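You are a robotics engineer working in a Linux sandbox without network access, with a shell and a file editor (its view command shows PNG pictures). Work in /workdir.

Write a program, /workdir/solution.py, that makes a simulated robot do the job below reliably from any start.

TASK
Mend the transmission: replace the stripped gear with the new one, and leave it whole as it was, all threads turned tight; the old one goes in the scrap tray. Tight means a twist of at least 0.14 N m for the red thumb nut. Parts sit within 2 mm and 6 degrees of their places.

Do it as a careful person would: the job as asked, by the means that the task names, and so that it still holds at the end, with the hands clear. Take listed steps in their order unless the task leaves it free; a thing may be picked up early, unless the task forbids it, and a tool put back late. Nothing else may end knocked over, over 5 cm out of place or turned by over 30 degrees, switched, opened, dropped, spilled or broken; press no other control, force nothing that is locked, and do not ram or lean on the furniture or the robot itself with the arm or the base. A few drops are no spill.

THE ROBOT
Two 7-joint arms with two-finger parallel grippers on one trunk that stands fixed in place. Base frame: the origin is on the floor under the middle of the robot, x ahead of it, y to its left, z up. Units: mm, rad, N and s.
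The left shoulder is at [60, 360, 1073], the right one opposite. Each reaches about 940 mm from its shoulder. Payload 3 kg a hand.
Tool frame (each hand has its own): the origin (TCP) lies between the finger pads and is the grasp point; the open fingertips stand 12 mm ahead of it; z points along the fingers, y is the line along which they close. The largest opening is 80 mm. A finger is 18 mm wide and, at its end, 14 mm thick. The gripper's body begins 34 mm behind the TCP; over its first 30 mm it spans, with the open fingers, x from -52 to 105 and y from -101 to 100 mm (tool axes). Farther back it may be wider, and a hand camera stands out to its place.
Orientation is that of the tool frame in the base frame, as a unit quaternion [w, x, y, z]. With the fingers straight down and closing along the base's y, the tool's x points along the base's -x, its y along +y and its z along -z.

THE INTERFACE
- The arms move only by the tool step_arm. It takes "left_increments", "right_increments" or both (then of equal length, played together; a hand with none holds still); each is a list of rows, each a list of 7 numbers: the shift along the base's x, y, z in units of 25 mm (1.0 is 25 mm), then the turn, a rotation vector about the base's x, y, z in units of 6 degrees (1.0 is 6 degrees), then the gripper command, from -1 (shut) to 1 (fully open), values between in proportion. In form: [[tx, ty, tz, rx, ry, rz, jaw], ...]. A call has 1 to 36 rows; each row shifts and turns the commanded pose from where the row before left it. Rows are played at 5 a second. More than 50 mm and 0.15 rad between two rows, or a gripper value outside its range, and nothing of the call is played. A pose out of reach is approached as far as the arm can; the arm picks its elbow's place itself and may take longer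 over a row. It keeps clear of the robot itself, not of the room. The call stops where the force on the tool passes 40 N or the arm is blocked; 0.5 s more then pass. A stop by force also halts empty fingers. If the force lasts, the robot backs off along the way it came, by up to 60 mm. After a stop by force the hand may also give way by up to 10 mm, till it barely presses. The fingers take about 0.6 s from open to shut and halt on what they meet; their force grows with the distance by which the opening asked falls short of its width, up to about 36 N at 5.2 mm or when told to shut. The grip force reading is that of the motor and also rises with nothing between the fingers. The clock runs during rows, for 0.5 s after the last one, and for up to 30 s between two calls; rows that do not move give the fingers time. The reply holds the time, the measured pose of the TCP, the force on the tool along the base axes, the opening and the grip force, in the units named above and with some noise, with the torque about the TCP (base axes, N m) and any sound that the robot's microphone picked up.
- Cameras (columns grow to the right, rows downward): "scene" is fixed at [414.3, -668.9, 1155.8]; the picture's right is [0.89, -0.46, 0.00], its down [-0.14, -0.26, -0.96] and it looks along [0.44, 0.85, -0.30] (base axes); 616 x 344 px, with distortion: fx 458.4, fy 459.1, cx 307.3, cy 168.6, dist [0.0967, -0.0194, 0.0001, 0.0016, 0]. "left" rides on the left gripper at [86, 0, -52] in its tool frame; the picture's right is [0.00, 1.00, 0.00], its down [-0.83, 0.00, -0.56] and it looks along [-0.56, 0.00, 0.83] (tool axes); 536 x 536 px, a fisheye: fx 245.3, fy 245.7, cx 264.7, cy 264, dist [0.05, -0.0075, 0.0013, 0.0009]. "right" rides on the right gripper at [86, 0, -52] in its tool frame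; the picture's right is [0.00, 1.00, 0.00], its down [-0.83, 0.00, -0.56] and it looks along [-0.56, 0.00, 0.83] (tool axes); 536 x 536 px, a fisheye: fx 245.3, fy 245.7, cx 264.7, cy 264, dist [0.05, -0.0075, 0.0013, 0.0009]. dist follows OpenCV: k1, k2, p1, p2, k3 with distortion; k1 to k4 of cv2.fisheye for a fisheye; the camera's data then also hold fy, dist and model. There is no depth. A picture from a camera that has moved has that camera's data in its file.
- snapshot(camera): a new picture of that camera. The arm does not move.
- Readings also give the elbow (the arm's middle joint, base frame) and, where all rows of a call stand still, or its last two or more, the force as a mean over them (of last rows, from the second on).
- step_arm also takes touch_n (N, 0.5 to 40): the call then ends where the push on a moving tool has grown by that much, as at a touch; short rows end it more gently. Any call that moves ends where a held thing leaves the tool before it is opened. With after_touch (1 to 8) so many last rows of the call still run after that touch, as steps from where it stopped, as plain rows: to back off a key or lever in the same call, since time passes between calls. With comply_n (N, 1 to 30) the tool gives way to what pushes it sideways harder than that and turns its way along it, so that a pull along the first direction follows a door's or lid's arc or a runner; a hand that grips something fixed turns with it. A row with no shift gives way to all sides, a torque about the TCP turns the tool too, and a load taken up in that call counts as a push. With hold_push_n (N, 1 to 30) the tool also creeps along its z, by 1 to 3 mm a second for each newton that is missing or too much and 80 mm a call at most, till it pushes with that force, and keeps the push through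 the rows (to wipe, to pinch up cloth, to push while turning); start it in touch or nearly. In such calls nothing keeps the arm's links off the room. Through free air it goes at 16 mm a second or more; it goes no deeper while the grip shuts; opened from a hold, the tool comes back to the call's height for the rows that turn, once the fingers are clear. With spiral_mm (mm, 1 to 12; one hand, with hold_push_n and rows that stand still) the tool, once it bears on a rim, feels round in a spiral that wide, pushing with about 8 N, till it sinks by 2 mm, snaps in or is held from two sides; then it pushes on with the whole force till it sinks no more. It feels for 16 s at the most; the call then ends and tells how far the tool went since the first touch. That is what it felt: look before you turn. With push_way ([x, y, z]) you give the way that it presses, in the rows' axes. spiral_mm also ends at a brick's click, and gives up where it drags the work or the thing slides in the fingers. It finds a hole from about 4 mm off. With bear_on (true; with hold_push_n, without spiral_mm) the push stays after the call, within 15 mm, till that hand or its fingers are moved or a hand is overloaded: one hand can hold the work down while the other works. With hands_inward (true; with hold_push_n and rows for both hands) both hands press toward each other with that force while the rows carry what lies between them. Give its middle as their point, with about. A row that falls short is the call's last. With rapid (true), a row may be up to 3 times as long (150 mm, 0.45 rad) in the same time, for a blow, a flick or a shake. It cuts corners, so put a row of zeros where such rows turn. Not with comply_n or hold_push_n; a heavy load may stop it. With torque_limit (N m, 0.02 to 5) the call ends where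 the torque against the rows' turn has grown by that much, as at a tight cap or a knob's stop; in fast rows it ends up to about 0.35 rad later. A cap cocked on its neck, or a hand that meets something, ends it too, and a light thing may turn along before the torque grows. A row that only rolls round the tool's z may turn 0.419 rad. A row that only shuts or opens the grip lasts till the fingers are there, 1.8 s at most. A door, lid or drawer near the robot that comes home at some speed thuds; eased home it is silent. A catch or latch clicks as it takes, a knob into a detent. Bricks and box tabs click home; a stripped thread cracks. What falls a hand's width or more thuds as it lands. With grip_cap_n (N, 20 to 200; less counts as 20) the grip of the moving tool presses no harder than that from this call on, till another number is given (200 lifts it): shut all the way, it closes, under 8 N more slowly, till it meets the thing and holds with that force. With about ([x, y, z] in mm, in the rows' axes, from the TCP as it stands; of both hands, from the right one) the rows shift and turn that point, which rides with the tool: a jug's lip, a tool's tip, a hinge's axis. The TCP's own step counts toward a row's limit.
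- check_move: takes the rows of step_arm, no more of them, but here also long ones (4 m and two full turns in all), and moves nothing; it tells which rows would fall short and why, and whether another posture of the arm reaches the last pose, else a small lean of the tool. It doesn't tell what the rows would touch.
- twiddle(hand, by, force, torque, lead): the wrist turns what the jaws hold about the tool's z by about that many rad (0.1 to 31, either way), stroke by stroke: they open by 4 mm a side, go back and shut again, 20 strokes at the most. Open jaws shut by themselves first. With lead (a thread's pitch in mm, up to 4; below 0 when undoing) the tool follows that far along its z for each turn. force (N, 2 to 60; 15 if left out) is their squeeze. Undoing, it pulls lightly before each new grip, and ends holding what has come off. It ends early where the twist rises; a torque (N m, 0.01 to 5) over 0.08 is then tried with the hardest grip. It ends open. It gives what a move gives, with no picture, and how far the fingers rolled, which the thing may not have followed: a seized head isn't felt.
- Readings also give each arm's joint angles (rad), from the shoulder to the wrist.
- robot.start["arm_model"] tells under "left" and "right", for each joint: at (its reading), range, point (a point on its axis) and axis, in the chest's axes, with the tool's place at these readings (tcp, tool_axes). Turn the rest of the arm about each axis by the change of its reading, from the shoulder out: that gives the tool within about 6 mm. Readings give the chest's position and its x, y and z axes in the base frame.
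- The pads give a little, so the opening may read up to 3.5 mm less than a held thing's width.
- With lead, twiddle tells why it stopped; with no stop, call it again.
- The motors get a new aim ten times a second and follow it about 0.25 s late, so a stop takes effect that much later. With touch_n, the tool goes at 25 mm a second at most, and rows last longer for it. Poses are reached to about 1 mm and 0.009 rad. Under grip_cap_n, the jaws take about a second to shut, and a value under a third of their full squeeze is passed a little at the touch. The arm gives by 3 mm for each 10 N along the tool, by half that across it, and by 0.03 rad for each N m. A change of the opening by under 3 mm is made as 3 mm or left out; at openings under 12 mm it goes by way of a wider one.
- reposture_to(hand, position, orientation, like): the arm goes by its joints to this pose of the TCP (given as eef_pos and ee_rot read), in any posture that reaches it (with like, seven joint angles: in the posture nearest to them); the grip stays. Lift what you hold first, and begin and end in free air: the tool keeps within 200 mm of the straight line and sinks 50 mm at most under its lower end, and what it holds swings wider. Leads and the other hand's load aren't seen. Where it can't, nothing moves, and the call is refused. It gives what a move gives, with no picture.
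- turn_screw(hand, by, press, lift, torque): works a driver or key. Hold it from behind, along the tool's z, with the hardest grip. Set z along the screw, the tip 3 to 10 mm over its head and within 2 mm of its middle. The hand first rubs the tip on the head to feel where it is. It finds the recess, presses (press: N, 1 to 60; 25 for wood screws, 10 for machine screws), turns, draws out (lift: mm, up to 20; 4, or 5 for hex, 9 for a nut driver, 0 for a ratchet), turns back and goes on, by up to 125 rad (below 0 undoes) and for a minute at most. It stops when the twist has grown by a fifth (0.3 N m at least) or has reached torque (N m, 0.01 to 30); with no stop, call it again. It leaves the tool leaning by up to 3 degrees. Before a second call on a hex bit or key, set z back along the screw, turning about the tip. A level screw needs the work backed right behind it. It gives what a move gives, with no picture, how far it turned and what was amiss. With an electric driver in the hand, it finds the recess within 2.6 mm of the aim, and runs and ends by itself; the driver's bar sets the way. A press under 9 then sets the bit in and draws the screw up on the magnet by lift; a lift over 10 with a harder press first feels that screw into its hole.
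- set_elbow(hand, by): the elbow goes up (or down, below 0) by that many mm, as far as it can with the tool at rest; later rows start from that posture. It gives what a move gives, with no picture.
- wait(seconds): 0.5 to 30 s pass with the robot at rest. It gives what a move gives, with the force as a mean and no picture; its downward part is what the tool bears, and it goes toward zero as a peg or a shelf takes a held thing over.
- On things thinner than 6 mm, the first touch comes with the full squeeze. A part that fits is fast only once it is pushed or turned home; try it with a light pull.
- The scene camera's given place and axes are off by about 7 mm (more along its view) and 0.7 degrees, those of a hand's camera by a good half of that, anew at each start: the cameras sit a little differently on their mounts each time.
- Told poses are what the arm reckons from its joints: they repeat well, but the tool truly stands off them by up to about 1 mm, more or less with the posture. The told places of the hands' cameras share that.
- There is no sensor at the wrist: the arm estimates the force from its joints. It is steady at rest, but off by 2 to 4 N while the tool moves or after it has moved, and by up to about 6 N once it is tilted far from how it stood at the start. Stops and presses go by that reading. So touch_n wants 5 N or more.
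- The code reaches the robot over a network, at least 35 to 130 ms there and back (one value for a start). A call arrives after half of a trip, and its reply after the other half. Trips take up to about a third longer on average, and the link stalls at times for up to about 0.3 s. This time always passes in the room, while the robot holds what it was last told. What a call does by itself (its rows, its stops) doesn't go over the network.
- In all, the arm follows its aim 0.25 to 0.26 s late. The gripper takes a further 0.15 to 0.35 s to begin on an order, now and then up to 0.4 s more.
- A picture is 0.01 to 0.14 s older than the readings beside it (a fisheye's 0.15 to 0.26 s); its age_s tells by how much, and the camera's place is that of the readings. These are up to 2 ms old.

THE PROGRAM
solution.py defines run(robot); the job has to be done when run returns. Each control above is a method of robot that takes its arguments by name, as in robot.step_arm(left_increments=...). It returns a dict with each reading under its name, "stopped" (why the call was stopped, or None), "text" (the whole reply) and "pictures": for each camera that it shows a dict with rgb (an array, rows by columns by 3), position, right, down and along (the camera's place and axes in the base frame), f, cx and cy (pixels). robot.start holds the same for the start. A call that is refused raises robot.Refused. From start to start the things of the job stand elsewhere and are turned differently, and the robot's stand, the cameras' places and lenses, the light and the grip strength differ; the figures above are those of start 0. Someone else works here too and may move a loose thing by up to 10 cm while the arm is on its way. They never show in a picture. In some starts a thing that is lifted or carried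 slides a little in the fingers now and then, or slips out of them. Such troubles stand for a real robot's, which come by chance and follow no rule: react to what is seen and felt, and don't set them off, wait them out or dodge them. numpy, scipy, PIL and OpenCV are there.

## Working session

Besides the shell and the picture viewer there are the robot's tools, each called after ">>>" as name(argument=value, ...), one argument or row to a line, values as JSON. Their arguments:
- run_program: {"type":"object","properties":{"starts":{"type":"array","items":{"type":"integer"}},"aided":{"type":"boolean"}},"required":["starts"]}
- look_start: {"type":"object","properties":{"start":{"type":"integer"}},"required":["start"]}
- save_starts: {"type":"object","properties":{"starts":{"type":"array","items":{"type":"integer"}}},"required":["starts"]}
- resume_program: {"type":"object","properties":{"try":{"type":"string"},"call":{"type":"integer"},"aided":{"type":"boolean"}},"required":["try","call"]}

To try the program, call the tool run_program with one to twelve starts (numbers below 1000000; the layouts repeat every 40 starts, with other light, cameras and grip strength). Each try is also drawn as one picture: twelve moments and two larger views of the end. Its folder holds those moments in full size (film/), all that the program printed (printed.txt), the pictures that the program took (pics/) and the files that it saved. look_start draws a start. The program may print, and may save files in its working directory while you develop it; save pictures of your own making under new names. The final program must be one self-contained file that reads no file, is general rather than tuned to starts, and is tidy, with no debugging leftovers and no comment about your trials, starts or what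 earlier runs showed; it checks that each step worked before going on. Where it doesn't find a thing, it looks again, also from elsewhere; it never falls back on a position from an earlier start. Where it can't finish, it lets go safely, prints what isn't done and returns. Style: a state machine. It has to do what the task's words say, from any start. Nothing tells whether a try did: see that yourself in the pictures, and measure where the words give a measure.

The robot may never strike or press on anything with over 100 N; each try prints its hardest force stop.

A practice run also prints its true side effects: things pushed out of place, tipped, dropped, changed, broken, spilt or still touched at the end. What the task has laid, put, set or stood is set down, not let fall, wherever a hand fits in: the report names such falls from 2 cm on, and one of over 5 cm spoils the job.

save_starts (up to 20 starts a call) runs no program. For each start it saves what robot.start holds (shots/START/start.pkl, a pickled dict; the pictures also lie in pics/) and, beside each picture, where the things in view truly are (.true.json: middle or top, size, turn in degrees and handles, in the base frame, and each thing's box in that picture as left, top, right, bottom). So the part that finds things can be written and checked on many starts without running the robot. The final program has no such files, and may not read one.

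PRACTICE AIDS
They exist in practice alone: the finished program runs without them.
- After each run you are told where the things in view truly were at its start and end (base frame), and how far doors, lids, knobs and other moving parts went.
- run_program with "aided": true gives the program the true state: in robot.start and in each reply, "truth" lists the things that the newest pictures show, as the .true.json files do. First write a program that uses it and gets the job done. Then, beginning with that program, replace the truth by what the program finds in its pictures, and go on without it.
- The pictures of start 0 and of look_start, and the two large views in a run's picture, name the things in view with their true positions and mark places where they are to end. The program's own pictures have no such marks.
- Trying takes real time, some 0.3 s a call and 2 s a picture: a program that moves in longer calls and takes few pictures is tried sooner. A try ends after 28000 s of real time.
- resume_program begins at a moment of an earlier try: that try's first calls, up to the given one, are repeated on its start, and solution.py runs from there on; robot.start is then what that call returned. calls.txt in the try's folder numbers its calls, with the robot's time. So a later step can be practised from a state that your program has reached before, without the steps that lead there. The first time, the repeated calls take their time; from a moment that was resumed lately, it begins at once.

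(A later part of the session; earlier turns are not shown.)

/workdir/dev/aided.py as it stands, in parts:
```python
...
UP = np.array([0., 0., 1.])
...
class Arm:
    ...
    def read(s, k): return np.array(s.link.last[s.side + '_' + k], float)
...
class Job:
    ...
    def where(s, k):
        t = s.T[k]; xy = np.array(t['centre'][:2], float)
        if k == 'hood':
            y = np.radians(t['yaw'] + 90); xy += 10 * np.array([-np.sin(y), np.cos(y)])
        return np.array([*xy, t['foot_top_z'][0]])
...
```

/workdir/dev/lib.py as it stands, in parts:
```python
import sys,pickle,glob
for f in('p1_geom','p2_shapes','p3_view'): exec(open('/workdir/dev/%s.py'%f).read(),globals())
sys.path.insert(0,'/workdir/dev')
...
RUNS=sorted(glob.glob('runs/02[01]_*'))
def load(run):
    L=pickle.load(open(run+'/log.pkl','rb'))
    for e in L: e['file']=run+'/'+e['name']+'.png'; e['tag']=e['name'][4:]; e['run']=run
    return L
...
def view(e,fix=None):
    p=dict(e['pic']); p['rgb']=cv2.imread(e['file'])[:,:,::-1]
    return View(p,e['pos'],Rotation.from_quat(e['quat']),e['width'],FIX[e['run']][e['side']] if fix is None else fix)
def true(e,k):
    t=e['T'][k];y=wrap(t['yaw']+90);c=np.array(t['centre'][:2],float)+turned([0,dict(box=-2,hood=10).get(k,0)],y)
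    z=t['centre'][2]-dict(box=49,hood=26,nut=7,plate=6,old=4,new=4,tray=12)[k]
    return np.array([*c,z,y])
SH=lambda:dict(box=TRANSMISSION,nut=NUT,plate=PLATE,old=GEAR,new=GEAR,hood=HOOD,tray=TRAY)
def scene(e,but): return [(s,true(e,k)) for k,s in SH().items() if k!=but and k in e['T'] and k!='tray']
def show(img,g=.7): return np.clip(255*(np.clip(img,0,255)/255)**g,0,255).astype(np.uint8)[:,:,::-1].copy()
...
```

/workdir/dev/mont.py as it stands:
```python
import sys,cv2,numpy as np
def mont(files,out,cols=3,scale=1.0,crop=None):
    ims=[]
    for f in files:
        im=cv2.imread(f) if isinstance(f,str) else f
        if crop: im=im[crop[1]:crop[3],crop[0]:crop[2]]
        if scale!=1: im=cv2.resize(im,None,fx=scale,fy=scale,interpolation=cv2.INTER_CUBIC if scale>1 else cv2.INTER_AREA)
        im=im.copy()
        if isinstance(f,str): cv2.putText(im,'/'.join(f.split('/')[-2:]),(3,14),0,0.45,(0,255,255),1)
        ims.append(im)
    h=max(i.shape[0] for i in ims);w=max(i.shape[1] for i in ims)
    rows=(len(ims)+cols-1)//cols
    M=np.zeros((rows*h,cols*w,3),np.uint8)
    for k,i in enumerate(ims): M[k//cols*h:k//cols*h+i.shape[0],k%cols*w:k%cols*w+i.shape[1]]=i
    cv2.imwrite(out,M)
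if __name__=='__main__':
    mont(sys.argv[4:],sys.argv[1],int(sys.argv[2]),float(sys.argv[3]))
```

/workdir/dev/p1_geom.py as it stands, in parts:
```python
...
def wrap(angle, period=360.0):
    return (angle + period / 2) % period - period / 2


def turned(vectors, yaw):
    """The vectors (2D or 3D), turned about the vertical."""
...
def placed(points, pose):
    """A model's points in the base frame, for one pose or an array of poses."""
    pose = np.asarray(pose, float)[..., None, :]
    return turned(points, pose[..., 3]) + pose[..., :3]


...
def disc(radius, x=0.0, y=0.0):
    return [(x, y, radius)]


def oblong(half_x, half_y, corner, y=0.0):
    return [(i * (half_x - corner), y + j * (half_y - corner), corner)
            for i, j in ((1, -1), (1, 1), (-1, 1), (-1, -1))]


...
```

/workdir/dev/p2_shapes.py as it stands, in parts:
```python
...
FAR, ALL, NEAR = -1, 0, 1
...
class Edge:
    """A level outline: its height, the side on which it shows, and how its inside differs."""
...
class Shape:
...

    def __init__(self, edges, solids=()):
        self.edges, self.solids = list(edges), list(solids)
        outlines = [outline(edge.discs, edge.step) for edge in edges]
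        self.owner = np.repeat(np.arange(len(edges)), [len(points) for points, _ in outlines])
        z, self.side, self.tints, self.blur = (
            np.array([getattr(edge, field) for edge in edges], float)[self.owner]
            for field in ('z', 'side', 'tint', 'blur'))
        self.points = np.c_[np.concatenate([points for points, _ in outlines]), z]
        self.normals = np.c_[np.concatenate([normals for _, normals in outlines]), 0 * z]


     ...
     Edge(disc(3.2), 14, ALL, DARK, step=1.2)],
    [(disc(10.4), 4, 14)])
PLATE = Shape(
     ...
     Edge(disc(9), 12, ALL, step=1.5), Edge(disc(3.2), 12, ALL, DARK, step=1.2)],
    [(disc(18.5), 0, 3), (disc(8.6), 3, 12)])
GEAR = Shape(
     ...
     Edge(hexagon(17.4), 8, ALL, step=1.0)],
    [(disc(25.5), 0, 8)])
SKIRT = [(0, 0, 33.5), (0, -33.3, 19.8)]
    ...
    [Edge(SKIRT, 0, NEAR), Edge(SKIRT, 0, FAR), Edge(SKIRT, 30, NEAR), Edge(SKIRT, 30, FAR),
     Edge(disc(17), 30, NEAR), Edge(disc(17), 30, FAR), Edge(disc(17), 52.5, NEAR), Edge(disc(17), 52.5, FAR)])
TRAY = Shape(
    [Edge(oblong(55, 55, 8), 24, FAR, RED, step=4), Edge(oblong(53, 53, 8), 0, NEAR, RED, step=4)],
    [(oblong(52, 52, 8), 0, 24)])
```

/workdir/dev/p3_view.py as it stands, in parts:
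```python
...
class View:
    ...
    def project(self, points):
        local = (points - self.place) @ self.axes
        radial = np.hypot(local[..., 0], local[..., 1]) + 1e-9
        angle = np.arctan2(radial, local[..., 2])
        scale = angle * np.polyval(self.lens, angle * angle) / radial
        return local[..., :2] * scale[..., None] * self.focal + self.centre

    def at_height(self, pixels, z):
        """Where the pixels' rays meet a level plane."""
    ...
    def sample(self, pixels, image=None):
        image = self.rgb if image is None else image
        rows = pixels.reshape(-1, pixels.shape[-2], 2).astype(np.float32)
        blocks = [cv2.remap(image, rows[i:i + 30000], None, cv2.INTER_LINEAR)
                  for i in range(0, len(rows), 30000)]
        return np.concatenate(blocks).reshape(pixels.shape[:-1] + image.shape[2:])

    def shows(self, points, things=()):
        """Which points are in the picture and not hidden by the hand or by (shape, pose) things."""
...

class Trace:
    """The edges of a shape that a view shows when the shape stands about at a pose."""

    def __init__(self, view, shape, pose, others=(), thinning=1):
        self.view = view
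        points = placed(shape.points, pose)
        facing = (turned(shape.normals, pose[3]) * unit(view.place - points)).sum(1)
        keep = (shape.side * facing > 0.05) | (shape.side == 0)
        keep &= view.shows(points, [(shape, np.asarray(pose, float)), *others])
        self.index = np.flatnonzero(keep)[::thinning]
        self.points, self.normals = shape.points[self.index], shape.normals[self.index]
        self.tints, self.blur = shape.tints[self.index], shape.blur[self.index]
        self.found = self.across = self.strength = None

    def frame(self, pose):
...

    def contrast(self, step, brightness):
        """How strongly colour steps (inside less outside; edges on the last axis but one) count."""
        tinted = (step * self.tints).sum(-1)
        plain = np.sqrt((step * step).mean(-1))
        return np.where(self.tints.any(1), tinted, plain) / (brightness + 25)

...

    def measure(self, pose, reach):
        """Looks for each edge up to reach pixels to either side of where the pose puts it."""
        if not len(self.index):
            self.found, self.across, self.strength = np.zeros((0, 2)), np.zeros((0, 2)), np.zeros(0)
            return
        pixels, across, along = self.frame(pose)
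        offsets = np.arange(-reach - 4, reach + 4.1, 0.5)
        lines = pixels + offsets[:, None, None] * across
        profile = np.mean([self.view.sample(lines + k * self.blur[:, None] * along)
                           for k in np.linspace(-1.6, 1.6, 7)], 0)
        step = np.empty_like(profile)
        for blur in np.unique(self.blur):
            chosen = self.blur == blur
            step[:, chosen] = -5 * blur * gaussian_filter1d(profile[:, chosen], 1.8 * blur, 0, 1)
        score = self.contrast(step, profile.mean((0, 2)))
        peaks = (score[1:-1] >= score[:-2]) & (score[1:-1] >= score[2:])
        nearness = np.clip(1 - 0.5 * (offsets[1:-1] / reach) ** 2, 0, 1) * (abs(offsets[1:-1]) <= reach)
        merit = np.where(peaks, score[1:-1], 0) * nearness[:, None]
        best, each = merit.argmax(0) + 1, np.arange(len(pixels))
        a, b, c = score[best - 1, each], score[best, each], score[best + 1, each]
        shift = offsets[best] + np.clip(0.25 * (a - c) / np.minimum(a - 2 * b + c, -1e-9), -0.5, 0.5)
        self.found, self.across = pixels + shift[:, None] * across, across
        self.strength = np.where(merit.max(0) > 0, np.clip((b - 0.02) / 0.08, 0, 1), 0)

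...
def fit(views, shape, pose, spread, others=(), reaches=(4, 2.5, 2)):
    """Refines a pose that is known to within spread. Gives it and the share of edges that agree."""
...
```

```bash
cd /workdir && python3 - <<'E'
s=open('dev/p3_view.py').read()
a=s.index('    def contrast(self');b=s.index('    def measure(self')
s=s[:a]+s[b:]
s=s.replace('self.contrast(step, profile.mean((0, 2)))','contrast(step, profile.mean((0, 2)), self.tints)')
s=s.replace('class Trace:','''def contrast(step, brightness, tints):
    """How strongly colour steps across edges (inside less outside) count."""
    tinted = (step * tints).sum(-1)
    plain = np.sqrt((step * step).mean(-1))
    return np.where(tints.any(-1), tinted, plain) / (brightness + 25)


class Trace:''')
s=s.replace(', others=(), thinning=1):',', others=()):').replace('np.flatnonzero(keep)[::thinning]','np.flatnonzero(keep)')
s=s.replace("        self.found = self.across = self.strength = None\n","        self.share = len(self.index) / np.count_nonzero(turned_out)\n        self.found = self.across = self.strength = None\n")
s=s.replace("""        keep = (shape.side * facing > 0.05) | (shape.side == 0)
        keep &= view.shows(""","""        turned_out = (shape.side * facing > 0.05) | (shape.side == 0)
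        keep = turned_out & view.shows(""")
open('dev/p3_view.py','w').write(s)
E
cat > dev/p4_find.py <<'E'
def rate(view, shape, poses, width):
    """A rough measure of how well the picture bears out the shape at each of the poses."""
    scale = view.focal[0] / np.linalg.norm(poses[:, :3] - view.place, axis=1).mean()
    image = cv2.GaussianBlur(view.rgb, (0, 0), max(0.8, 0.45 * width * scale))
    some = np.linspace(0, len(shape.points) - 1, min(len(shape.points), 110)).astype(int)
    side, rates = shape.side[some], []
    for block in np.array_split(poses, 1 + len(poses) // 1500):
        points = placed(shape.points[some], block)
        normals = turned(shape.normals[some], block[:, 3:])
        shown = (side == 0) | (side * ((view.place - points) * normals).sum(-1) > 0)
        inner = view.sample(view.project(points - width * normals), image)
        outer = view.sample(view.project(points + width * normals), image)
        steps = contrast(inner - outer, (inner + outer).mean(-1) / 2, shape.tints[some])
        rates.append((np.tanh(steps / shape.faint) * shown).sum(1) / shown.sum(1))
    return np.concatenate(rates)


def candidates(view, shape, guess, radius, yaws, step, others, count):
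    """The best rated poses on a grid round the guess, well apart from each other."""
    line = np.arange(-(radius // step), radius // step + 1) * step
    shifts = np.stack(np.meshgrid(line, line), -1).reshape(-1, 2)
    places = guess[:3] + np.c_[shifts, np.zeros(len(shifts))][np.hypot(*shifts.T) <= radius]
    if count > 1:
        places = places[view.shows(places + shape.points[:, 2].max() * UP, others)]
    if not len(places):
        return []
    poses = np.concatenate([np.c_[places, np.full(len(places), guess[3] + yaw)] for yaw in yaws])
    rates, best = rate(view, shape, poses, 0.6 * step), []
    while len(best) < count and rates.max() > 0:
        best.append(poses[rates.argmax()])
        rates[np.hypot(*(poses - best[-1])[:, :2].T) < 3 * step] = 0
    return best


def find(view, shape, guess, radius, swing, others=(), slack=0.3):
    """Fits of the shape within radius and swing (degrees) of the guess: (agreement, pose), best first."""
    def yaws(step):
        reach = min(swing, shape.period / 2) // step
        return np.arange(-reach, reach + 1) * step

    starts = [np.array(guess, float)]
    if radius > 2 * shape.grain:
        starts = candidates(view, shape, starts[0], radius, yaws(12), shape.grain, others, 2 + radius // 25)
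    fits = []
    for start in starts:
        for pose in candidates(view, shape, start, min(radius, 2 * shape.grain), yaws(4), shape.grain / 2, others, 1):
            pose, agreement = fit([view], shape, pose, [3, 3, slack, 5 if shape.period else 0.01], others)
            fits.append((agreement, pose))
    return sorted(fits, key=lambda found: -found[0])
E
python3 - <<'E'
s=open('/workdir/dev/p2_shapes.py').read()
s=s.replace('''    def __init__(self, edges, solids=()):
        self.edges, self.solids = list(edges), list(solids)
''','''    def __init__(self, edges, solids=(), period=360, grain=3.0, faint=0.15):
        self.edges, self.solids = list(edges), list(solids)
        self.period, self.grain, self.faint = period, grain, faint
''')
s=s.replace("[(disc(10.4), 4, 14)])","[(disc(10.4), 4, 14)], period=0, grain=2.0)")
s=s.replace("(disc(8.6), 3, 12)])","(disc(8.6), 3, 12)], period=0, grain=2.0)")
s=s.replace("[(disc(25.5), 0, 8)])","[(disc(25.5), 0, 8)], period=60)")
s=s.replace("Edge(disc(17), 52.5, FAR)])","Edge(disc(17), 52.5, FAR)], faint=0.05)")
s=s.replace("[(oblong(52, 52, 8), 0, 24)])","[(oblong(52, 52, 8), 0, 24)], period=90, grain=6.0)")
open('/workdir/dev/p2_shapes.py','w').write(s)
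s=open('/workdir/dev/lib.py').read()
s=s.replace("'p3_view')","'p3_view','p4_find')")
open('/workdir/dev/lib.py','w').write(s)
E
cat > dev/t5.py <<'E'
# wide search for loose things: true vs best false agreement
from lib import *
import time
rng=np.random.default_rng(0)
for k in sys.argv[1].split(','):
  print('==',k)
  for run in RUNS:
    L=load(run)
    es=[e for e in L if e['tag']==dict(box='cal4',tray='tray_old').get(k,'over_'+k) and (k in('box','tray') or gap(true(e,k),true(e,'box'))>9)]
    for e in es[-1:]:
        v=view(e);p=true(e,k)
        if k=='hood': p[2]=748
        g=p+[*rng.uniform(-40,40,2),0,rng.uniform(-20,20)];t0=time.time()
        F=find(v,SH()[k],g,120,30,scene(e,k))
        per=SH()[k].period or 1
        ok=[(a,q) for a,q in F if gap(q,p)<3];bad=[(a,q) for a,q in F if gap(q,p)>=3]
        print(run[9:],'true',*( [round(ok[0][0],2),np.r_[(ok[0][1]-p)[:3],wrap(ok[0][1][3]-p[3],per)]] if ok else ['MISSED']),'false',[(round(a,2),round(Trace(v,SH()[k],q,scene(e,k)).share,1),int(gap(q,p))) for a,q in bad[:3]],'%.1fs'%(time.time()-t0))
E
python3 dev/t5.py nut,plate,new,hood
```

```text
== nut
start1 true 0.91 [-0.77 -0.35  0.55 -0.36] false [(0.2, np.float64(1.0), 14), (0.19, np.float64(1.0), 7), (0.16, np.float64(1.0), 14)] 0.5s
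start10 true 0.93 [ 1.86  0.5   0.53 -0.49] false [(0.24, np.float64(1.0), 9), (0.21, np.float64(1.0), 13), (0.2, np.float64(1.0), 10)] 0.5s
start11 true 0.99 [-0.47 -0.16  0.1  -0.26] false [(0.16, np.float64(1.0), 14), (0.16, np.float64(1.0), 7), (0.16, np.float64(1.0), 13)] 0.6s
start12 true 0.94 [ 0.34 -1.05  0.38  0.11] false [(0.17, np.float64(1.0), 13), (0.14, np.float64(1.0), 9)] 0.5s
start13 true 0.99 [-0.03 -0.33  0.13  0.19] false [(0.27, np.float64(1.0), 6), (0.24, np.float64(1.0), 7), (0.17, np.float64(1.0), 14)] 0.5s
start3 true 0.91 [ 2.22 -1.23  0.46 -0.34] false [(0.22, np.float64(1.0), 11), (0.14, np.float64(1.0), 11), (0.14, np.float64(1.0), 9)] 0.6s
start4 true 0.99 [-1.19 -0.14  0.3   0.13] false [(0.27, np.float64(1.0), 5), (0.21, np.float64(1.0), 14), (0.16, np.float64(1.0), 15)] 0.5s
start5 true 0.91 [ 0.76  0.61  0.6  -0.11] false [(0.26, np.float64(1.0), 12), (0.22, np.float64(1.0), 7), (0.19, np.float64(1.0), 9)] 0.5s
start6 true 0.89 [ 0.07  0.29 -0.03 -0.11] false [(0.28, np.float64(1.0), 13), (0.23, np.float64(1.0), 13), (0.17, np.float64(1.0), 7)] 0.7s
start7 true 0.94 [0.28 0.58 0.39 0.02] false [(0.3, np.float64(1.0), 8), (0.22, np.float64(1.0), 13), (0.2, np.float64(1.0), 12)] 0.4s
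start8 true 0.88 [ 0.55 -0.95  0.63  0.4 ] false [(0.24, np.float64(1.0), 8), (0.2, np.float64(1.0), 13), (0.19, np.float64(1.0), 22)] 0.4s
start9 true 0.97 [ 1.02 -0.6   0.25  0.41] false [(0.2, np.float64(1.0), 12), (0.19, np.float64(1.0), 12), (0.14, np.float64(1.0), 8)] 0.5s
== plate
start1 true 0.83 [ 0.01 -0.18  0.07  0.36] false [(0.38, np.float64(0.9), 148), (0.35, np.float64(0.9), 135), (0.3, np.float64(0.9), 121)] 0.6s
start10 true 0.82 [ 1.74  1.29 -0.11 -0.13] false [(0.36, np.float64(0.9), 127), (0.33, np.float64(0.9), 122), (0.29, np.float64(0.9), 106)] 0.6s
start11 true 0.89 [-1.62  0.68 -0.22 -0.34] false [(0.39, np.float64(0.5), 90), (0.33, np.float64(0.7), 68), (0.28, np.float64(0.6), 91)] 0.6s
start12 true 0.81 [-1.29 -0.19 -0.23 -0.07] false [(0.42, np.float64(0.4), 141), (0.42, np.float64(0.4), 91), (0.32, np.float64(0.7), 67)] 0.5s
start13 true 0.7 [ 1.65 -0.07  0.06  0.48] false [(0.34, np.float64(1.0), 105), (0.33, np.float64(0.9), 150), (0.3, np.float64(0.9), 120)] 0.6s
start3 true 0.76 [ 2.29 -1.17  0.18  0.34] false [(0.28, np.float64(1.0), 9), (0.28, np.float64(0.6), 58), (0.23, np.float64(0.7), 55)] 0.7s
start31 true 0.8 [0.33 0.36 0.25 0.01] false [(0.38, np.float64(0.6), 70), (0.38, np.float64(0.6), 97), (0.29, np.float64(1.0), 11)] 0.5s
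start4 true 0.79 [-0.4  -0.27 -0.07  0.08] false [(0.38, np.float64(0.3), 94), (0.36, np.float64(0.4), 97), (0.31, np.float64(1.0), 89)] 0.6s
start5 true 0.74 [ 0.72  0.51  0.33 -0.37] false [(0.46, np.float64(0.4), 94), (0.36, np.float64(1.0), 12), (0.34, np.float64(0.7), 71)] 0.5s
start6 true 0.77 [ 0.04 -0.21 -0.03 -0.12] false [(0.4, np.float64(0.5), 93), (0.34, np.float64(1.0), 11), (0.32, np.float64(1.0), 97)] 0.6s
start7 true 0.75 [ 1.41  0.08  0.01 -0.4 ] false [(0.35, np.float64(0.9), 155), (0.33, np.float64(0.9), 120), (0.3, np.float64(0.9), 137)] 0.7s
start8 true 0.86 [ 0.39 -1.44  0.21  0.09] false [(0.35, np.float64(0.9), 120), (0.32, np.float64(0.9), 118), (0.32, np.float64(0.9), 108)] 0.6s
start9 true 0.81 [ 1.27 -0.71  0.18 -0.  ] false [(0.29, np.float64(1.0), 103), (0.28, np.float64(0.9), 134), (0.27, np.float64(0.9), 111)] 0.5s
== new
start0 true 0.89 [-0.64  0.83 -0.2  -0.22] false [(0.48, np.float64(1.0), 36), (0.35, np.float64(1.0), 20), (0.33, np.float64(1.0), 19)] 1.2s
start1 true 0.92 [-0.64  0.05  0.47 -0.83] false [(0.45, np.float64(1.0), 101), (0.41, np.float64(1.0), 100), (0.4, np.float64(1.0), 102)] 1.2s
start10 true 0.91 [1.08 0.55 0.25 0.65] false [(0.57, np.float64(0.9), 119), (0.41, np.float64(0.9), 120), (0.38, np.float64(0.8), 128)] 1.2s
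start11 true 0.87 [ 0.79  0.98  0.52 -5.08] false [(0.64, np.float64(0.7), 134), (0.62, np.float64(0.6), 134), (0.52, np.float64(0.6), 133)] 1.2s
start12 true 0.92 [-0.97 -0.03  0.51 -2.19] false [(0.34, np.float64(1.0), 16), (0.33, np.float64(1.0), 4), (0.31, np.float64(1.0), 17)] 1.1s
start13 true 0.94 [-0.42 -0.06  0.15  0.01] false [(0.51, np.float64(0.5), 125), (0.44, np.float64(0.6), 121), (0.44, np.float64(0.6), 119)] 0.9s
start3 true 0.74 [ 0.24  0.92  0.06 -6.27] false [(0.48, np.float64(0.9), 64), (0.43, np.float64(0.8), 122), (0.42, np.float64(1.0), 56)] 0.9s
start31 true 0.91 [1.1  0.74 0.56 0.1 ] false [(0.57, np.float64(0.7), 134), (0.52, np.float64(0.6), 150), (0.51, np.float64(0.9), 121)] 1.2s
start4 true 0.9 [-0.05  0.59  0.46  0.26] false [(0.47, np.float64(1.0), 101), (0.46, np.float64(1.0), 101), (0.39, np.float64(1.0), 101)] 1.2s
start5 true 0.93 [-1.13  1.03  0.04  0.19] false [(0.32, np.float64(0.5), 105), (0.3, np.float64(0.4), 111), (0.29, np.float64(0.5), 108)] 0.9s
start6 true 0.77 [-0.31  0.77  0.25 20.37] false [(0.28, np.float64(0.7), 104), (0.28, np.float64(0.6), 112), (0.23, np.float64(0.8), 104)] 1.2s
start7 true 0.74 [  0.26   1.26   0.22 -15.07] false [(0.59, np.float64(0.7), 131), (0.55, np.float64(0.7), 134), (0.48, np.float64(0.9), 117)] 0.9s
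start8 true 0.77 [ 0.05 -0.66  0.28  9.93] false [(0.66, np.float64(0.5), 133), (0.62, np.float64(0.5), 131), (0.41, np.float64(0.8), 117)] 1.3s
start9 true 0.9 [-0.12  0.15  0.55 -1.53] false [(0.41, np.float64(0.9), 120), (0.36, np.float64(1.0), 102), (0.35, np.float64(0.9), 111)] 1.3s
== hood
start1 true 0.35 [-1.31 -0.29 -0.14  2.23] false [(0.25, np.float64(0.8), 117), (0.24, np.float64(0.8), 116), (0.16, np.float64(1.0), 87)] 1.2s
start10 true 0.41 [-0.1  -0.35 -0.2   2.21] false [(0.24, np.float64(0.6), 106), (0.23, np.float64(0.8), 128), (0.22, np.float64(0.8), 128)] 1.3s
start11 true 0.44 [-0.29 -0.03 -0.21  1.32] false [(0.22, np.float64(1.0), 80), (0.17, np.float64(1.0), 78), (0.16, np.float64(1.0), 91)] 1.1s
start12 true 0.33 [ 0.08 -1.01  0.14  1.2 ] false [(0.27, np.float64(0.6), 113), (0.25, np.float64(0.8), 99), (0.24, np.float64(0.6), 101)] 1.2s
start13 true 0.38 [ 0.48 -0.45 -0.54  0.12] false [(0.29, np.float64(0.8), 127), (0.28, np.float64(0.7), 136), (0.28, np.float64(0.8), 134)] 1.1s
start3 true 0.43 [ 2.02 -0.06 -0.39  0.31] false [(0.23, np.float64(0.8), 85), (0.15, np.float64(1.0), 77), (0.15, np.float64(1.0), 103)] 1.0s
start4 true 0.44 [ 0.   -0.07 -0.63 -0.14] false [(0.31, np.float64(0.8), 124), (0.26, np.float64(0.7), 103), (0.22, np.float64(1.0), 83)] 1.4s
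start5 true 0.43 [ 0.82  1.46 -0.11 -1.48] false [(0.23, np.float64(1.0), 80), (0.21, np.float64(1.0), 65), (0.18, np.float64(1.0), 77)] 0.8s
start6 true 0.36 [-0.71 -0.11 -0.51 -2.59] false [(0.27, np.float64(0.8), 123), (0.26, np.float64(0.6), 102), (0.21, np.float64(0.8), 123)] 1.1s
start7 true 0.42 [-0.39 -0.3  -0.35  0.8 ] false [(0.33, np.float64(0.6), 102), (0.31, np.float64(0.7), 92), (0.29, np.float64(0.7), 80)] 1.0s
start8 true 0.47 [-0.62 -1.2  -0.32  0.21] false [(0.25, np.float64(1.0), 87), (0.24, np.float64(1.0), 96), (0.22, np.float64(1.0), 49)] 1.0s
start9 true 0.41 [ 0.11 -0.52  0.25  0.41] false [(0.18, np.float64(0.8), 121), (0.14, np.float64(1.0), 81), (0.14, np.float64(1.0), 88)] 1.0s
```

```bash
cd /workdir && cat > dev/t6.py <<'E'
from lib import *
cams=pickle.load(open('dev/cams.pkl','rb'))
for run in ('runs/021_start3','runs/021_start10'):
    L=load(run)
    for e in L:
        if e['file'] in cams and e['side']==L[0]['side']:
            v0=view(e);v1=view(e,cams[e['file']])
            # apparent shift of the tcp point and of the point 100 below
            out=[]
            for d in(15,100):
                P=e['pos']-d*UP;out.append((v0.at_height(v1.project(P[None]),P[2])[0]-P)[:2])
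            print(e['name'].ljust(16),np.round(e['pos']),round(e['yaw']),v0.place-v1.place,*out)
E
python3 dev/t6.py
```

```text
000_calA         [ 768.   58. 1000.] 0 [ 0.62 -0.28  0.34] [ 1.01 -0.05] [0.79 0.03]
001_cal0         [768.  57. 911.] 68 [ 0.53 -0.07  0.08] [0.65 0.07] [0.61 0.04]
002_cal1         [768.  55. 909.] -23 [ 0.98 -1.16  0.79] [ 1.55 -1.21] [ 1.03 -0.91]
003_cal2         [768.  59. 910.] -114 [ 0.35 -0.59 -0.15] [ 0.74 -0.04] [ 0.67 -0.04]
004_cal3         [768.  57. 910.] -204 [-0.11 -0.22 -0.27] [ 0.37 -0.76] [ 0.33 -0.57]
005_cal4         [768.  57. 910.] 0 [ 0.44 -0.73  0.58] [ 1.14 -0.15] [ 0.75 -0.1 ]
007_over_hood    [786.  50. 888.] 0 [ 0.74 -0.27  0.98] [ 2.45 -0.19] [ 1.85 -0.13]
008_near_hood    [785.  50. 865.] 0 [ 1.04 -0.11  0.41] [1.39 0.05] [1.1  0.13]
009_grip_hood    [785.  50. 848.] 0 [0.57 0.03 0.21] [1.09 0.11] [0.98 0.13]
016_hoodview     [687. 165. 850.] 60 [-0.27 -0.65  0.55] [0.32 0.26] [ 0.22 -0.04]
017_hoodview     [687. 166. 849.] -60 [-0.31  0.06 -0.41] [0.06 0.61] [0.47 0.5 ]
018_over_nut     [786.  50. 889.] 0 [1.35 0.08 0.38] [2.47 0.19] [2.3  0.21]
019_near_nut     [785.  50. 866.] 0 [1.17 0.41 0.4 ] [2.03 0.55] [1.8  0.57]
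029_over_plate   [786.  50. 880.] 0 [ 0.37  0.34 -0.29] [0.53 0.54] [0.8  0.59]
030_near_plate   [786.  50. 858.] 0 [0.41 0.22 0.01] [0.43 0.34] [0.43 0.4 ]
031_grip_plate   [786.  50. 838.] 0 [0.35 0.11 0.33] [1.16 0.17] [1.   0.23]
038_over_old     [785.  50. 870.] -90 [ 0.15 -0.76 -0.1 ] [ 0.32 -0.21] [ 0.46 -0.22]
039_near_old     [786.  50. 845.] -90 [ 0.31 -1.09  0.51] [ 0.48 -0.71] [ 0.6  -0.22]
040_grip_old     [785.  51. 827.] -90 [ 0.47 -0.91  0.76] [ 0.6 -0.7] [ 0.7  -0.03]
063_over_new     [ 676. -104.  803.] 0 [ 0.3   0.84 -0.24] [-0.17  0.92] [-0.05  0.78]
064_near_new     [ 678. -105.  780.] 0 [ 0.4  -0.16  1.09] [ 2.28 -0.35] [ 1.61 -0.59]
065_grip_new     [ 678. -105.  761.] 0 [ 0.4  -0.01  0.6 ] [ 1.25 -0.07] [ 0.85 -0.13]
068_above_new    [784.  49. 880.] -90 [ 0.3  -0.67  0.55] [ 0.14 -0.76] [ 0.3  -0.31]
069_entry_new    [785.  50. 841.] -90 [ 0.45 -0.79  0.64] [ 0.54 -0.66] [ 0.63 -0.1 ]
073_over_plate   [681. -35. 807.] 0 [ 1.04 -0.57  1.04] [ 2.9  -1.07] [ 2.25 -1.31]
074_near_plate   [680. -35. 783.] 0 [ 1.65  0.55 -0.16] [1.64 0.37] [1.77 0.22]
075_grip_plate   [680. -35. 764.] 0 [ 1.18 -0.09 -0.06] [ 1.23 -0.01] [1.29 0.03]
078_above_plate  [783.  52. 881.] 0 [1.17 0.08 0.  ] [1.78 0.6 ] [1.87 0.85]
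079_entry_plate  [784.  53. 865.] 0 [ 0.32 -0.22  0.32] [ 0.96 -0.03] [0.78 0.05]
082_over_nut     [681.  27. 804.] 0 [ 0.55 -0.86  1.2 ] [ 2.75 -1.02] [ 2.02 -1.21]
083_near_nut     [681.  26. 779.] 0 [ 0.62 -0.07  0.67] [ 1.6  -0.25] [ 1.17 -0.39]
084_grip_nut     [680.  26. 761.] 0 [-0.04 -0.25  0.68] [ 1.02 -0.45] [ 0.59 -0.58]
087_above_nut    [783.  53. 881.] 0 [ 0.68 -0.56 -0.4 ] [ 1.43 -0.03] [1.89 0.41]
088_entry_nut    [782.  52. 861.] 0 [ 1.04 -0.27  0.25] [ 1.3  -0.05] [1.13 0.03]
093_over_hood    [688. 165. 835.] 0 [0.45 0.01 0.67] [ 1.9  -0.01] [ 1.55 -0.01]
094_near_hood    [688. 164. 812.] 0 [0.26 0.2  0.35] [0.85 0.44] [0.64 0.68]
095_grip_hood    [687. 165. 793.] 0 [0.2  0.2  0.28] [0.63 0.44] [0.47 0.71]
098_above_hood   [782.  51. 909.] -3 [ 0.73 -0.2  -1.15] [-0.86  0.14] [-0.14  0.16]
099_entry_hood   [781.  51. 858.] -4 [0.47 0.24 0.4 ] [1.36 0.34] [1.14 0.36]
000_calA         [ 735. -101.  999.] 0 [ 1.51  0.07 -0.58] [1.28 0.21] [1.74 0.46]
001_cal0         [ 735. -100.  911.] -70 [ 1.5  -0.58  0.84] [ 1.4  -1.06] [ 1.19 -0.42]
002_cal1         [735. -99. 909.] 21 [ 1.45 -0.16  0.17] [ 1.44 -0.26] [ 1.23 -0.13]
003_cal2         [ 735. -101.  910.] 111 [-0.1  -0.05 -0.02] [0.37 0.35] [0.57 0.48]
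004_cal3         [735. -99. 911.] 202 [ 0.46 -0.66  0.55] [ 0.4  -0.17] [0.75 0.23]
005_cal4         [735. -99. 911.] 0 [1.45 0.14 0.25] [1.32 0.33] [1.09 0.47]
007_over_hood    [ 735. -100.  889.] 0 [0.94 0.57 1.18] [2.77 0.77] [1.93 0.96]
008_near_hood    [ 735. -100.  865.] 0 [1.32 0.07 0.03] [1.35 0.02] [1.32 0.09]
009_grip_hood    [ 735. -100.  848.] 0 [1.12 0.33 0.11] [1.21 0.3 ] [1.12 0.39]
016_hoodview     [ 637. -215.  851.] 60 [0.62 0.33 0.37] [1.12 1.15] [1.31 0.8 ]
017_hoodview     [ 637. -216.  849.] -60 [ 0.69 -0.52  1.1 ] [ 1.09 -1.11] [ 0.81 -0.26]
018_over_nut     [ 735. -100.  889.] 0 [1.54 0.24 0.95] [2.68 1.09] [1.97 1.19]
019_near_nut     [ 735. -100.  865.] 0 [1.27 0.43 0.62] [2.35 0.51] [1.93 0.62]
029_over_plate   [ 735. -101.  880.] 0 [ 1.45  0.46 -1.27] [-0.48  0.35] [0.36 0.46]
030_near_plate   [ 735. -101.  856.] 0 [1.16 0.82 0.11] [1.19 0.8 ] [1.1  0.86]
031_grip_plate   [ 735. -100.  839.] 0 [1.1  0.53 0.31] [1.64 0.55] [1.43 0.65]
038_over_old     [ 736. -101.  870.] 90 [ 0.23 -0.31  0.64] [0.6  0.91] [0.93 0.49]
039_near_old     [ 735. -100.  845.] 90 [-0.37  1.11 -0.02] [-0.18  1.57] [0.03 1.64]
040_grip_old     [ 735. -100.  827.] 90 [0.2  0.11 0.28] [0.41 0.77] [0.65 0.61]
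063_over_new     [ 750. -279.  810.] 90 [ 0.71  0.66 -0.09] [0.92 0.79] [1.22 0.89]
064_near_new     [ 750. -280.  786.] 90 [0.47 0.48 0.65] [0.6  1.47] [0.75 1.03]
065_grip_new     [ 751. -280.  768.] 90 [0.54 0.55 0.7 ] [0.64 1.56] [0.76 1.07]
068_above_new    [ 735. -101.  880.] 90 [0.14 0.12 0.3 ] [0.51 1.21] [0.83 1.08]
069_entry_new    [ 735. -101.  840.] 90 [-0.01  0.21  0.28] [0.19 0.86] [0.45 0.69]
072_over_plate   [631. -17. 806.] 0 [ 0.89  0.9  -0.13] [1.02 1.01] [1.14 1.28]
073_near_plate   [630. -16. 783.] 0 [1.3  0.41 0.02] [1.44 0.54] [1.43 0.85]
074_grip_plate   [630. -17. 764.] 0 [1.07 0.66 0.45] [1.44 0.74] [1.1  0.99]
077_above_plate  [ 735. -100.  881.] 0 [1.01 1.37 0.27] [1.73 1.55] [1.56 1.73]
078_entry_plate  [ 735. -101.  866.] 0 [1.05 0.52 0.14] [1.21 0.49] [1.11 0.57]
082_over_nut     [629. -76. 804.] 0 [0.19 0.44 1.3 ] [2.7  0.52] [1.82 0.76]
083_near_nut     [629. -76. 779.] 0 [0.65 0.39 1.01] [2.18 0.66] [1.45 1.05]
084_grip_nut     [629. -76. 760.] 0 [-0.27  0.41  0.7 ] [0.89 0.64] [0.41 0.76]
087_above_nut    [ 731. -103.  880.] 0 [0.84 0.99 0.65] [2.52 1.35] [2.12 1.59]
088_entry_nut    [ 731. -105.  861.] 0 [1.06 0.31 0.41] [1.43 0.29] [1.12 0.37]
093_over_hood    [ 638. -215.  834.] 0 [ 0.71 -0.21 -0.64] [-0.62  0.05] [-0.25  0.21]
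094_near_hood    [ 637. -215.  811.] 0 [ 0.51 -0.23 -0.33] [ 0.04 -0.29] [ 0.27 -0.35]
095_grip_hood    [ 637. -215.  793.] 0 [ 0.45 -0.02 -0.03] [ 0.46 -0.06] [ 0.49 -0.09]
098_above_hood   [ 731. -104.  908.] -2 [1.05 0.01 0.19] [1.4  0.08] [1.28 0.31]
099_entry_hood   [ 731. -105.  858.] -2 [ 1.81 -0.29 -0.04] [ 1.95 -0.33] [ 2.   -0.28]
```

```bash
cd /workdir && cat > dev/t7.py <<'E'
# relative error held part vs transmission at entry
from lib import *
rng=np.random.default_rng(0)
RISE=dict(hood=45,nut=13,plate=16.5,new=13)
for k in sys.argv[1].split(','):
  print('==',k);E=[]
  for run in RUNS[2:]:
    L=load(run)
    for i,e in enumerate(L):
        if e['tag']!='entry_'+k: continue
        grip=[g for g in L[:i] if g['tag']=='grip_'+k][-1]
        z0=748+(7 if k=='new' and true(grip,k)[2]>752 else 0)
        rise=grip['pos'][2]-z0
        v=view(e);p=true(e,k);b=true(e,'box');b[2]=748
        g=np.array([*e['pos'][:2],e['pos'][2]-rise,p[3]+rng.uniform(-20,20)])
        a,q=find(v,SH()[k],g,4,30,[],.4)[0]
        a2,qb=find(v,TRANSMISSION,b+[1,-1,0,1],3,0,[(SH()[k],q)]+([(GEAR,b+[0,0,66,0])] if k!='new' else []),.4)[0]
        d=(q-qb)-(p-b);d[3]=wrap(d[3],SH()[k].period or 1);d[:2]=turned(d[:2],-e['yaw']);E.append(d)
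        print(run[9:].ljust(8),'%.2f %.2f'%(a,a2),'err',d,'dz part %.2f box %.2f'%(q[2]-g[2],qb[2]-748),'tilt',e['T'][k]['tilt'])
  print('mean',np.mean(E,0),'std',np.std(E,0))
E
python3 dev/t7.py nut,plate,new,hood
```

```text
== nut
start10  0.90 0.85 err [ 1.01  0.02  0.23 -0.27] dz part 0.22 box 0.29 tilt 0
start11  0.86 0.88 err [1.26 0.89 0.6  0.25] dz part -0.06 box -0.97 tilt 0
start12  0.84 0.88 err [0.58 0.16 0.09 0.2 ] dz part 0.93 box 0.24 tilt 1
start13  0.85 0.78 err [ 1.91  0.51 -0.54  0.13] dz part -0.70 box -0.26 tilt 0
start3   0.87 0.71 err [ 1.68 -0.15 -0.22 -0.04] dz part -0.37 box 0.05 tilt 0
start4   0.84 0.89 err [0.22 0.4  0.34 0.46] dz part 0.49 box 0.15 tilt 0
start5   0.92 0.89 err [-0.03 -0.34 -0.56  0.27] dz part -0.08 box 0.58 tilt 1
start6   0.90 0.82 err [ 1.55  0.56 -1.07  0.  ] dz part -0.47 box 0.10 tilt 1
start7   0.85 0.88 err [ 0.56  0.45 -0.21 -0.14] dz part 0.64 box 0.45 tilt 0
start8   0.82 0.91 err [0.19 0.08 0.11 0.11] dz part 0.98 box 0.47 tilt 1
start9   0.84 0.84 err [ 1.6   0.49 -0.59  0.11] dz part 0.04 box 0.14 tilt 0
mean [ 0.96  0.28 -0.16  0.1 ] std [0.65 0.34 0.47 0.2 ]
== plate
start10  0.70 0.89 err [ 1.18  0.18 -0.24 -0.48] dz part -0.27 box 0.08 tilt 0
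start11  0.57 0.88 err [ 0.89  0.48  0.24 -0.49] dz part 0.73 box 0.09 tilt 1
start12  0.72 0.89 err [ 0.95  0.55 -1.68 -0.16] dz part -0.23 box 1.15 tilt 0
start13  0.68 0.84 err [ 1.35 -0.03 -1.02 -0.33] dz part -0.16 box -0.13 tilt 0
start3   0.79 0.69 err [ 1.07 -0.07 -0.8  -0.48] dz part -0.04 box 0.26 tilt 0
start4   0.71 0.91 err [ 2.3   0.12 -0.52  0.39] dz part 0.16 box 0.28 tilt 1
start5   0.67 0.90 err [ 1.15 -0.08 -1.22 -0.2 ] dz part -0.39 box 0.23 tilt 1
start6   0.70 0.84 err [ 1.55  0.66 -0.7  -0.11] dz part 0.03 box -0.17 tilt 0
start7   0.69 0.89 err [ 1.68  0.88 -0.22  0.26] dz part 0.03 box 0.25 tilt 0
start8   0.66 0.90 err [ 1.41  0.13 -0.95 -0.47] dz part 0.15 box 0.11 tilt 0
start9   0.67 0.84 err [ 1.38 -0.1   0.19  0.47] dz part 0.66 box -0.03 tilt 0
mean [ 1.36  0.25 -0.63 -0.15] std [0.38 0.32 0.56 0.35]
== new
start10  0.76 0.84 err [-1.4   0.31  0.46 -2.76] dz part 1.04 box -0.02 tilt 1
start11  0.84 0.85 err [0.46 0.38 0.2  2.46] dz part 1.49 box -0.41 tilt 2
start12  0.73 0.82 err [-0.98  0.07  0.87  2.14] dz part 1.38 box 0.01 tilt 2
start13  0.91 0.85 err [-0.41 -0.16  0.97  0.3 ] dz part 0.57 box -0.70 tilt 1
start3   0.92 0.75 err [-0.62  0.2   0.89  0.31] dz part 0.83 box -0.16 tilt 0
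start31  0.81 0.74 err [-1.51 -2.27  0.2   6.65] dz part 1.57 box 0.17 tilt 1
start4   0.82 0.82 err [-0.39  0.02  0.14  4.04] dz part 1.31 box 0.07 tilt 1
start5   0.90 0.81 err [-1.79 -0.    1.29  0.46] dz part 0.51 box -0.38 tilt 1
start6   0.86 0.83 err [-1.    0.57  1.14 -0.16] dz part 0.16 box -0.08 tilt 0
start7   0.86 0.82 err [ 0.1  -0.61  1.36  2.3 ] dz part 0.83 box -0.43 tilt 2
start8   0.69 0.89 err [ -1.1    0.26   0.6  -20.8 ] dz part 0.95 box -0.05 tilt 1
start9   0.83 0.89 err [-0.37  0.37  0.92 -1.95] dz part 1.24 box -0.28 tilt 1
mean [-0.75 -0.07  0.75 -0.58] std [0.64 0.73 0.41 6.56]
== hood
start10  0.47 0.80 err [-1.14  0.29 -0.86  2.32] dz part -0.07 box 0.19 tilt 1
start11  0.44 0.82 err [-0.57 -0.59  0.05  2.17] dz part 0.15 box -0.60 tilt 0
start13  0.35 0.76 err [ 1.08  0.25  0.01 -2.78] dz part 0.36 box -0.05 tilt 0
start3   0.44 0.64 err [-0.81 -0.15 -0.4   1.71] dz part 0.26 box 0.46 tilt 0
start4   0.45 0.86 err [-0.15  0.41 -1.2  -2.29] dz part -1.11 box 0.20 tilt 0
start5   0.55 0.85 err [-0.36  0.51 -1.7  -2.32] dz part -1.19 box -0.19 tilt 0
start6   0.43 0.82 err [ 1.62  1.57 -0.27 -6.83] dz part 0.12 box -0.11 tilt 0
start7   0.45 0.77 err [-0.33  0.16 -0.81  2.82] dz part 0.08 box 0.49 tilt 0
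start8   0.50 0.85 err [ 0.45  1.05 -1.88 -2.47] dz part -0.96 box 0.72 tilt 0
start9   0.41 0.76 err [ 2.17  0.59 -0.93 -7.76] dz part 0.40 box 0.72 tilt 0
mean [ 0.2   0.41 -0.8  -1.54] std [1.04 0.57 0.63 3.59]
```

```bash
cd /workdir && cat > dev/t8.py <<'E'
from lib import *
tag,k,half=sys.argv[1],sys.argv[2],int(sys.argv[3]);ims=[]
for run in RUNS[2:]:
    es=[e for e in load(run) if e['tag']==tag]
    if not es: continue
    e=es[int(sys.argv[4]) if len(sys.argv)>4 else -1];v=view(e);p=true(e,k)
    c=v.project((p[:3]+SH()[k].points[:,2].max()*UP*.6)[None])[0].astype(int);z=200/half
    im=cv2.warpAffine(v.rgb,np.float32([[z,0,z*(half-c[0])],[0,z,z*(half-c[1])]]),(400,400),flags=cv2.INTER_CUBIC)
    im=show(im*235/np.percentile(im,99));cv2.putText(im,run[9:],(3,14),0,.5,(0,255,255));ims.append(im)
mont(ims[:8] if len(sys.argv)>5 else ims,'m.png',4)
E
python3 dev/t8.py entry_new new 70
```

```text
(no output)
```

View /workdir/m.png

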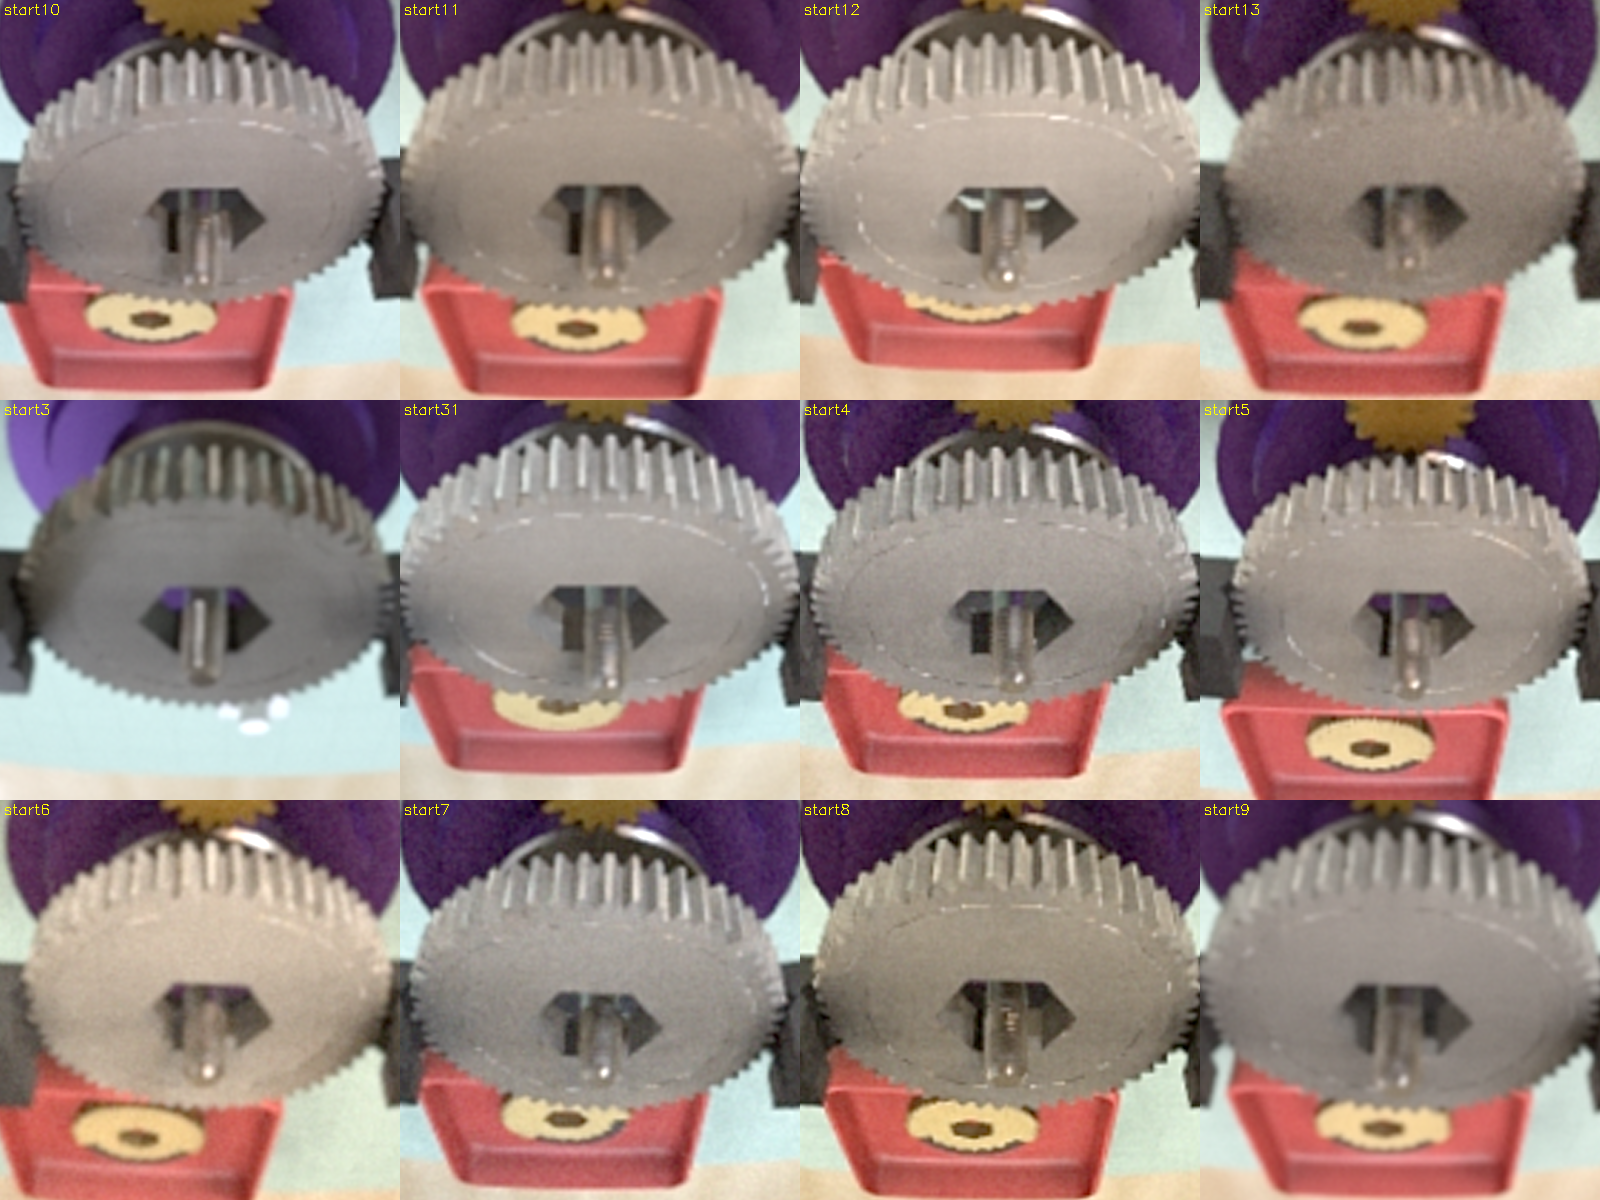

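```bash
cd /workdir && python3 dev/t8.py above_new new 70 -1 x && cp m.png m1.png && python3 dev/t8.py above_hood hood 115 -1 x && python3 dev/mont.py m.png 1 1 m1.png m.png
```

```text
(no output)
```

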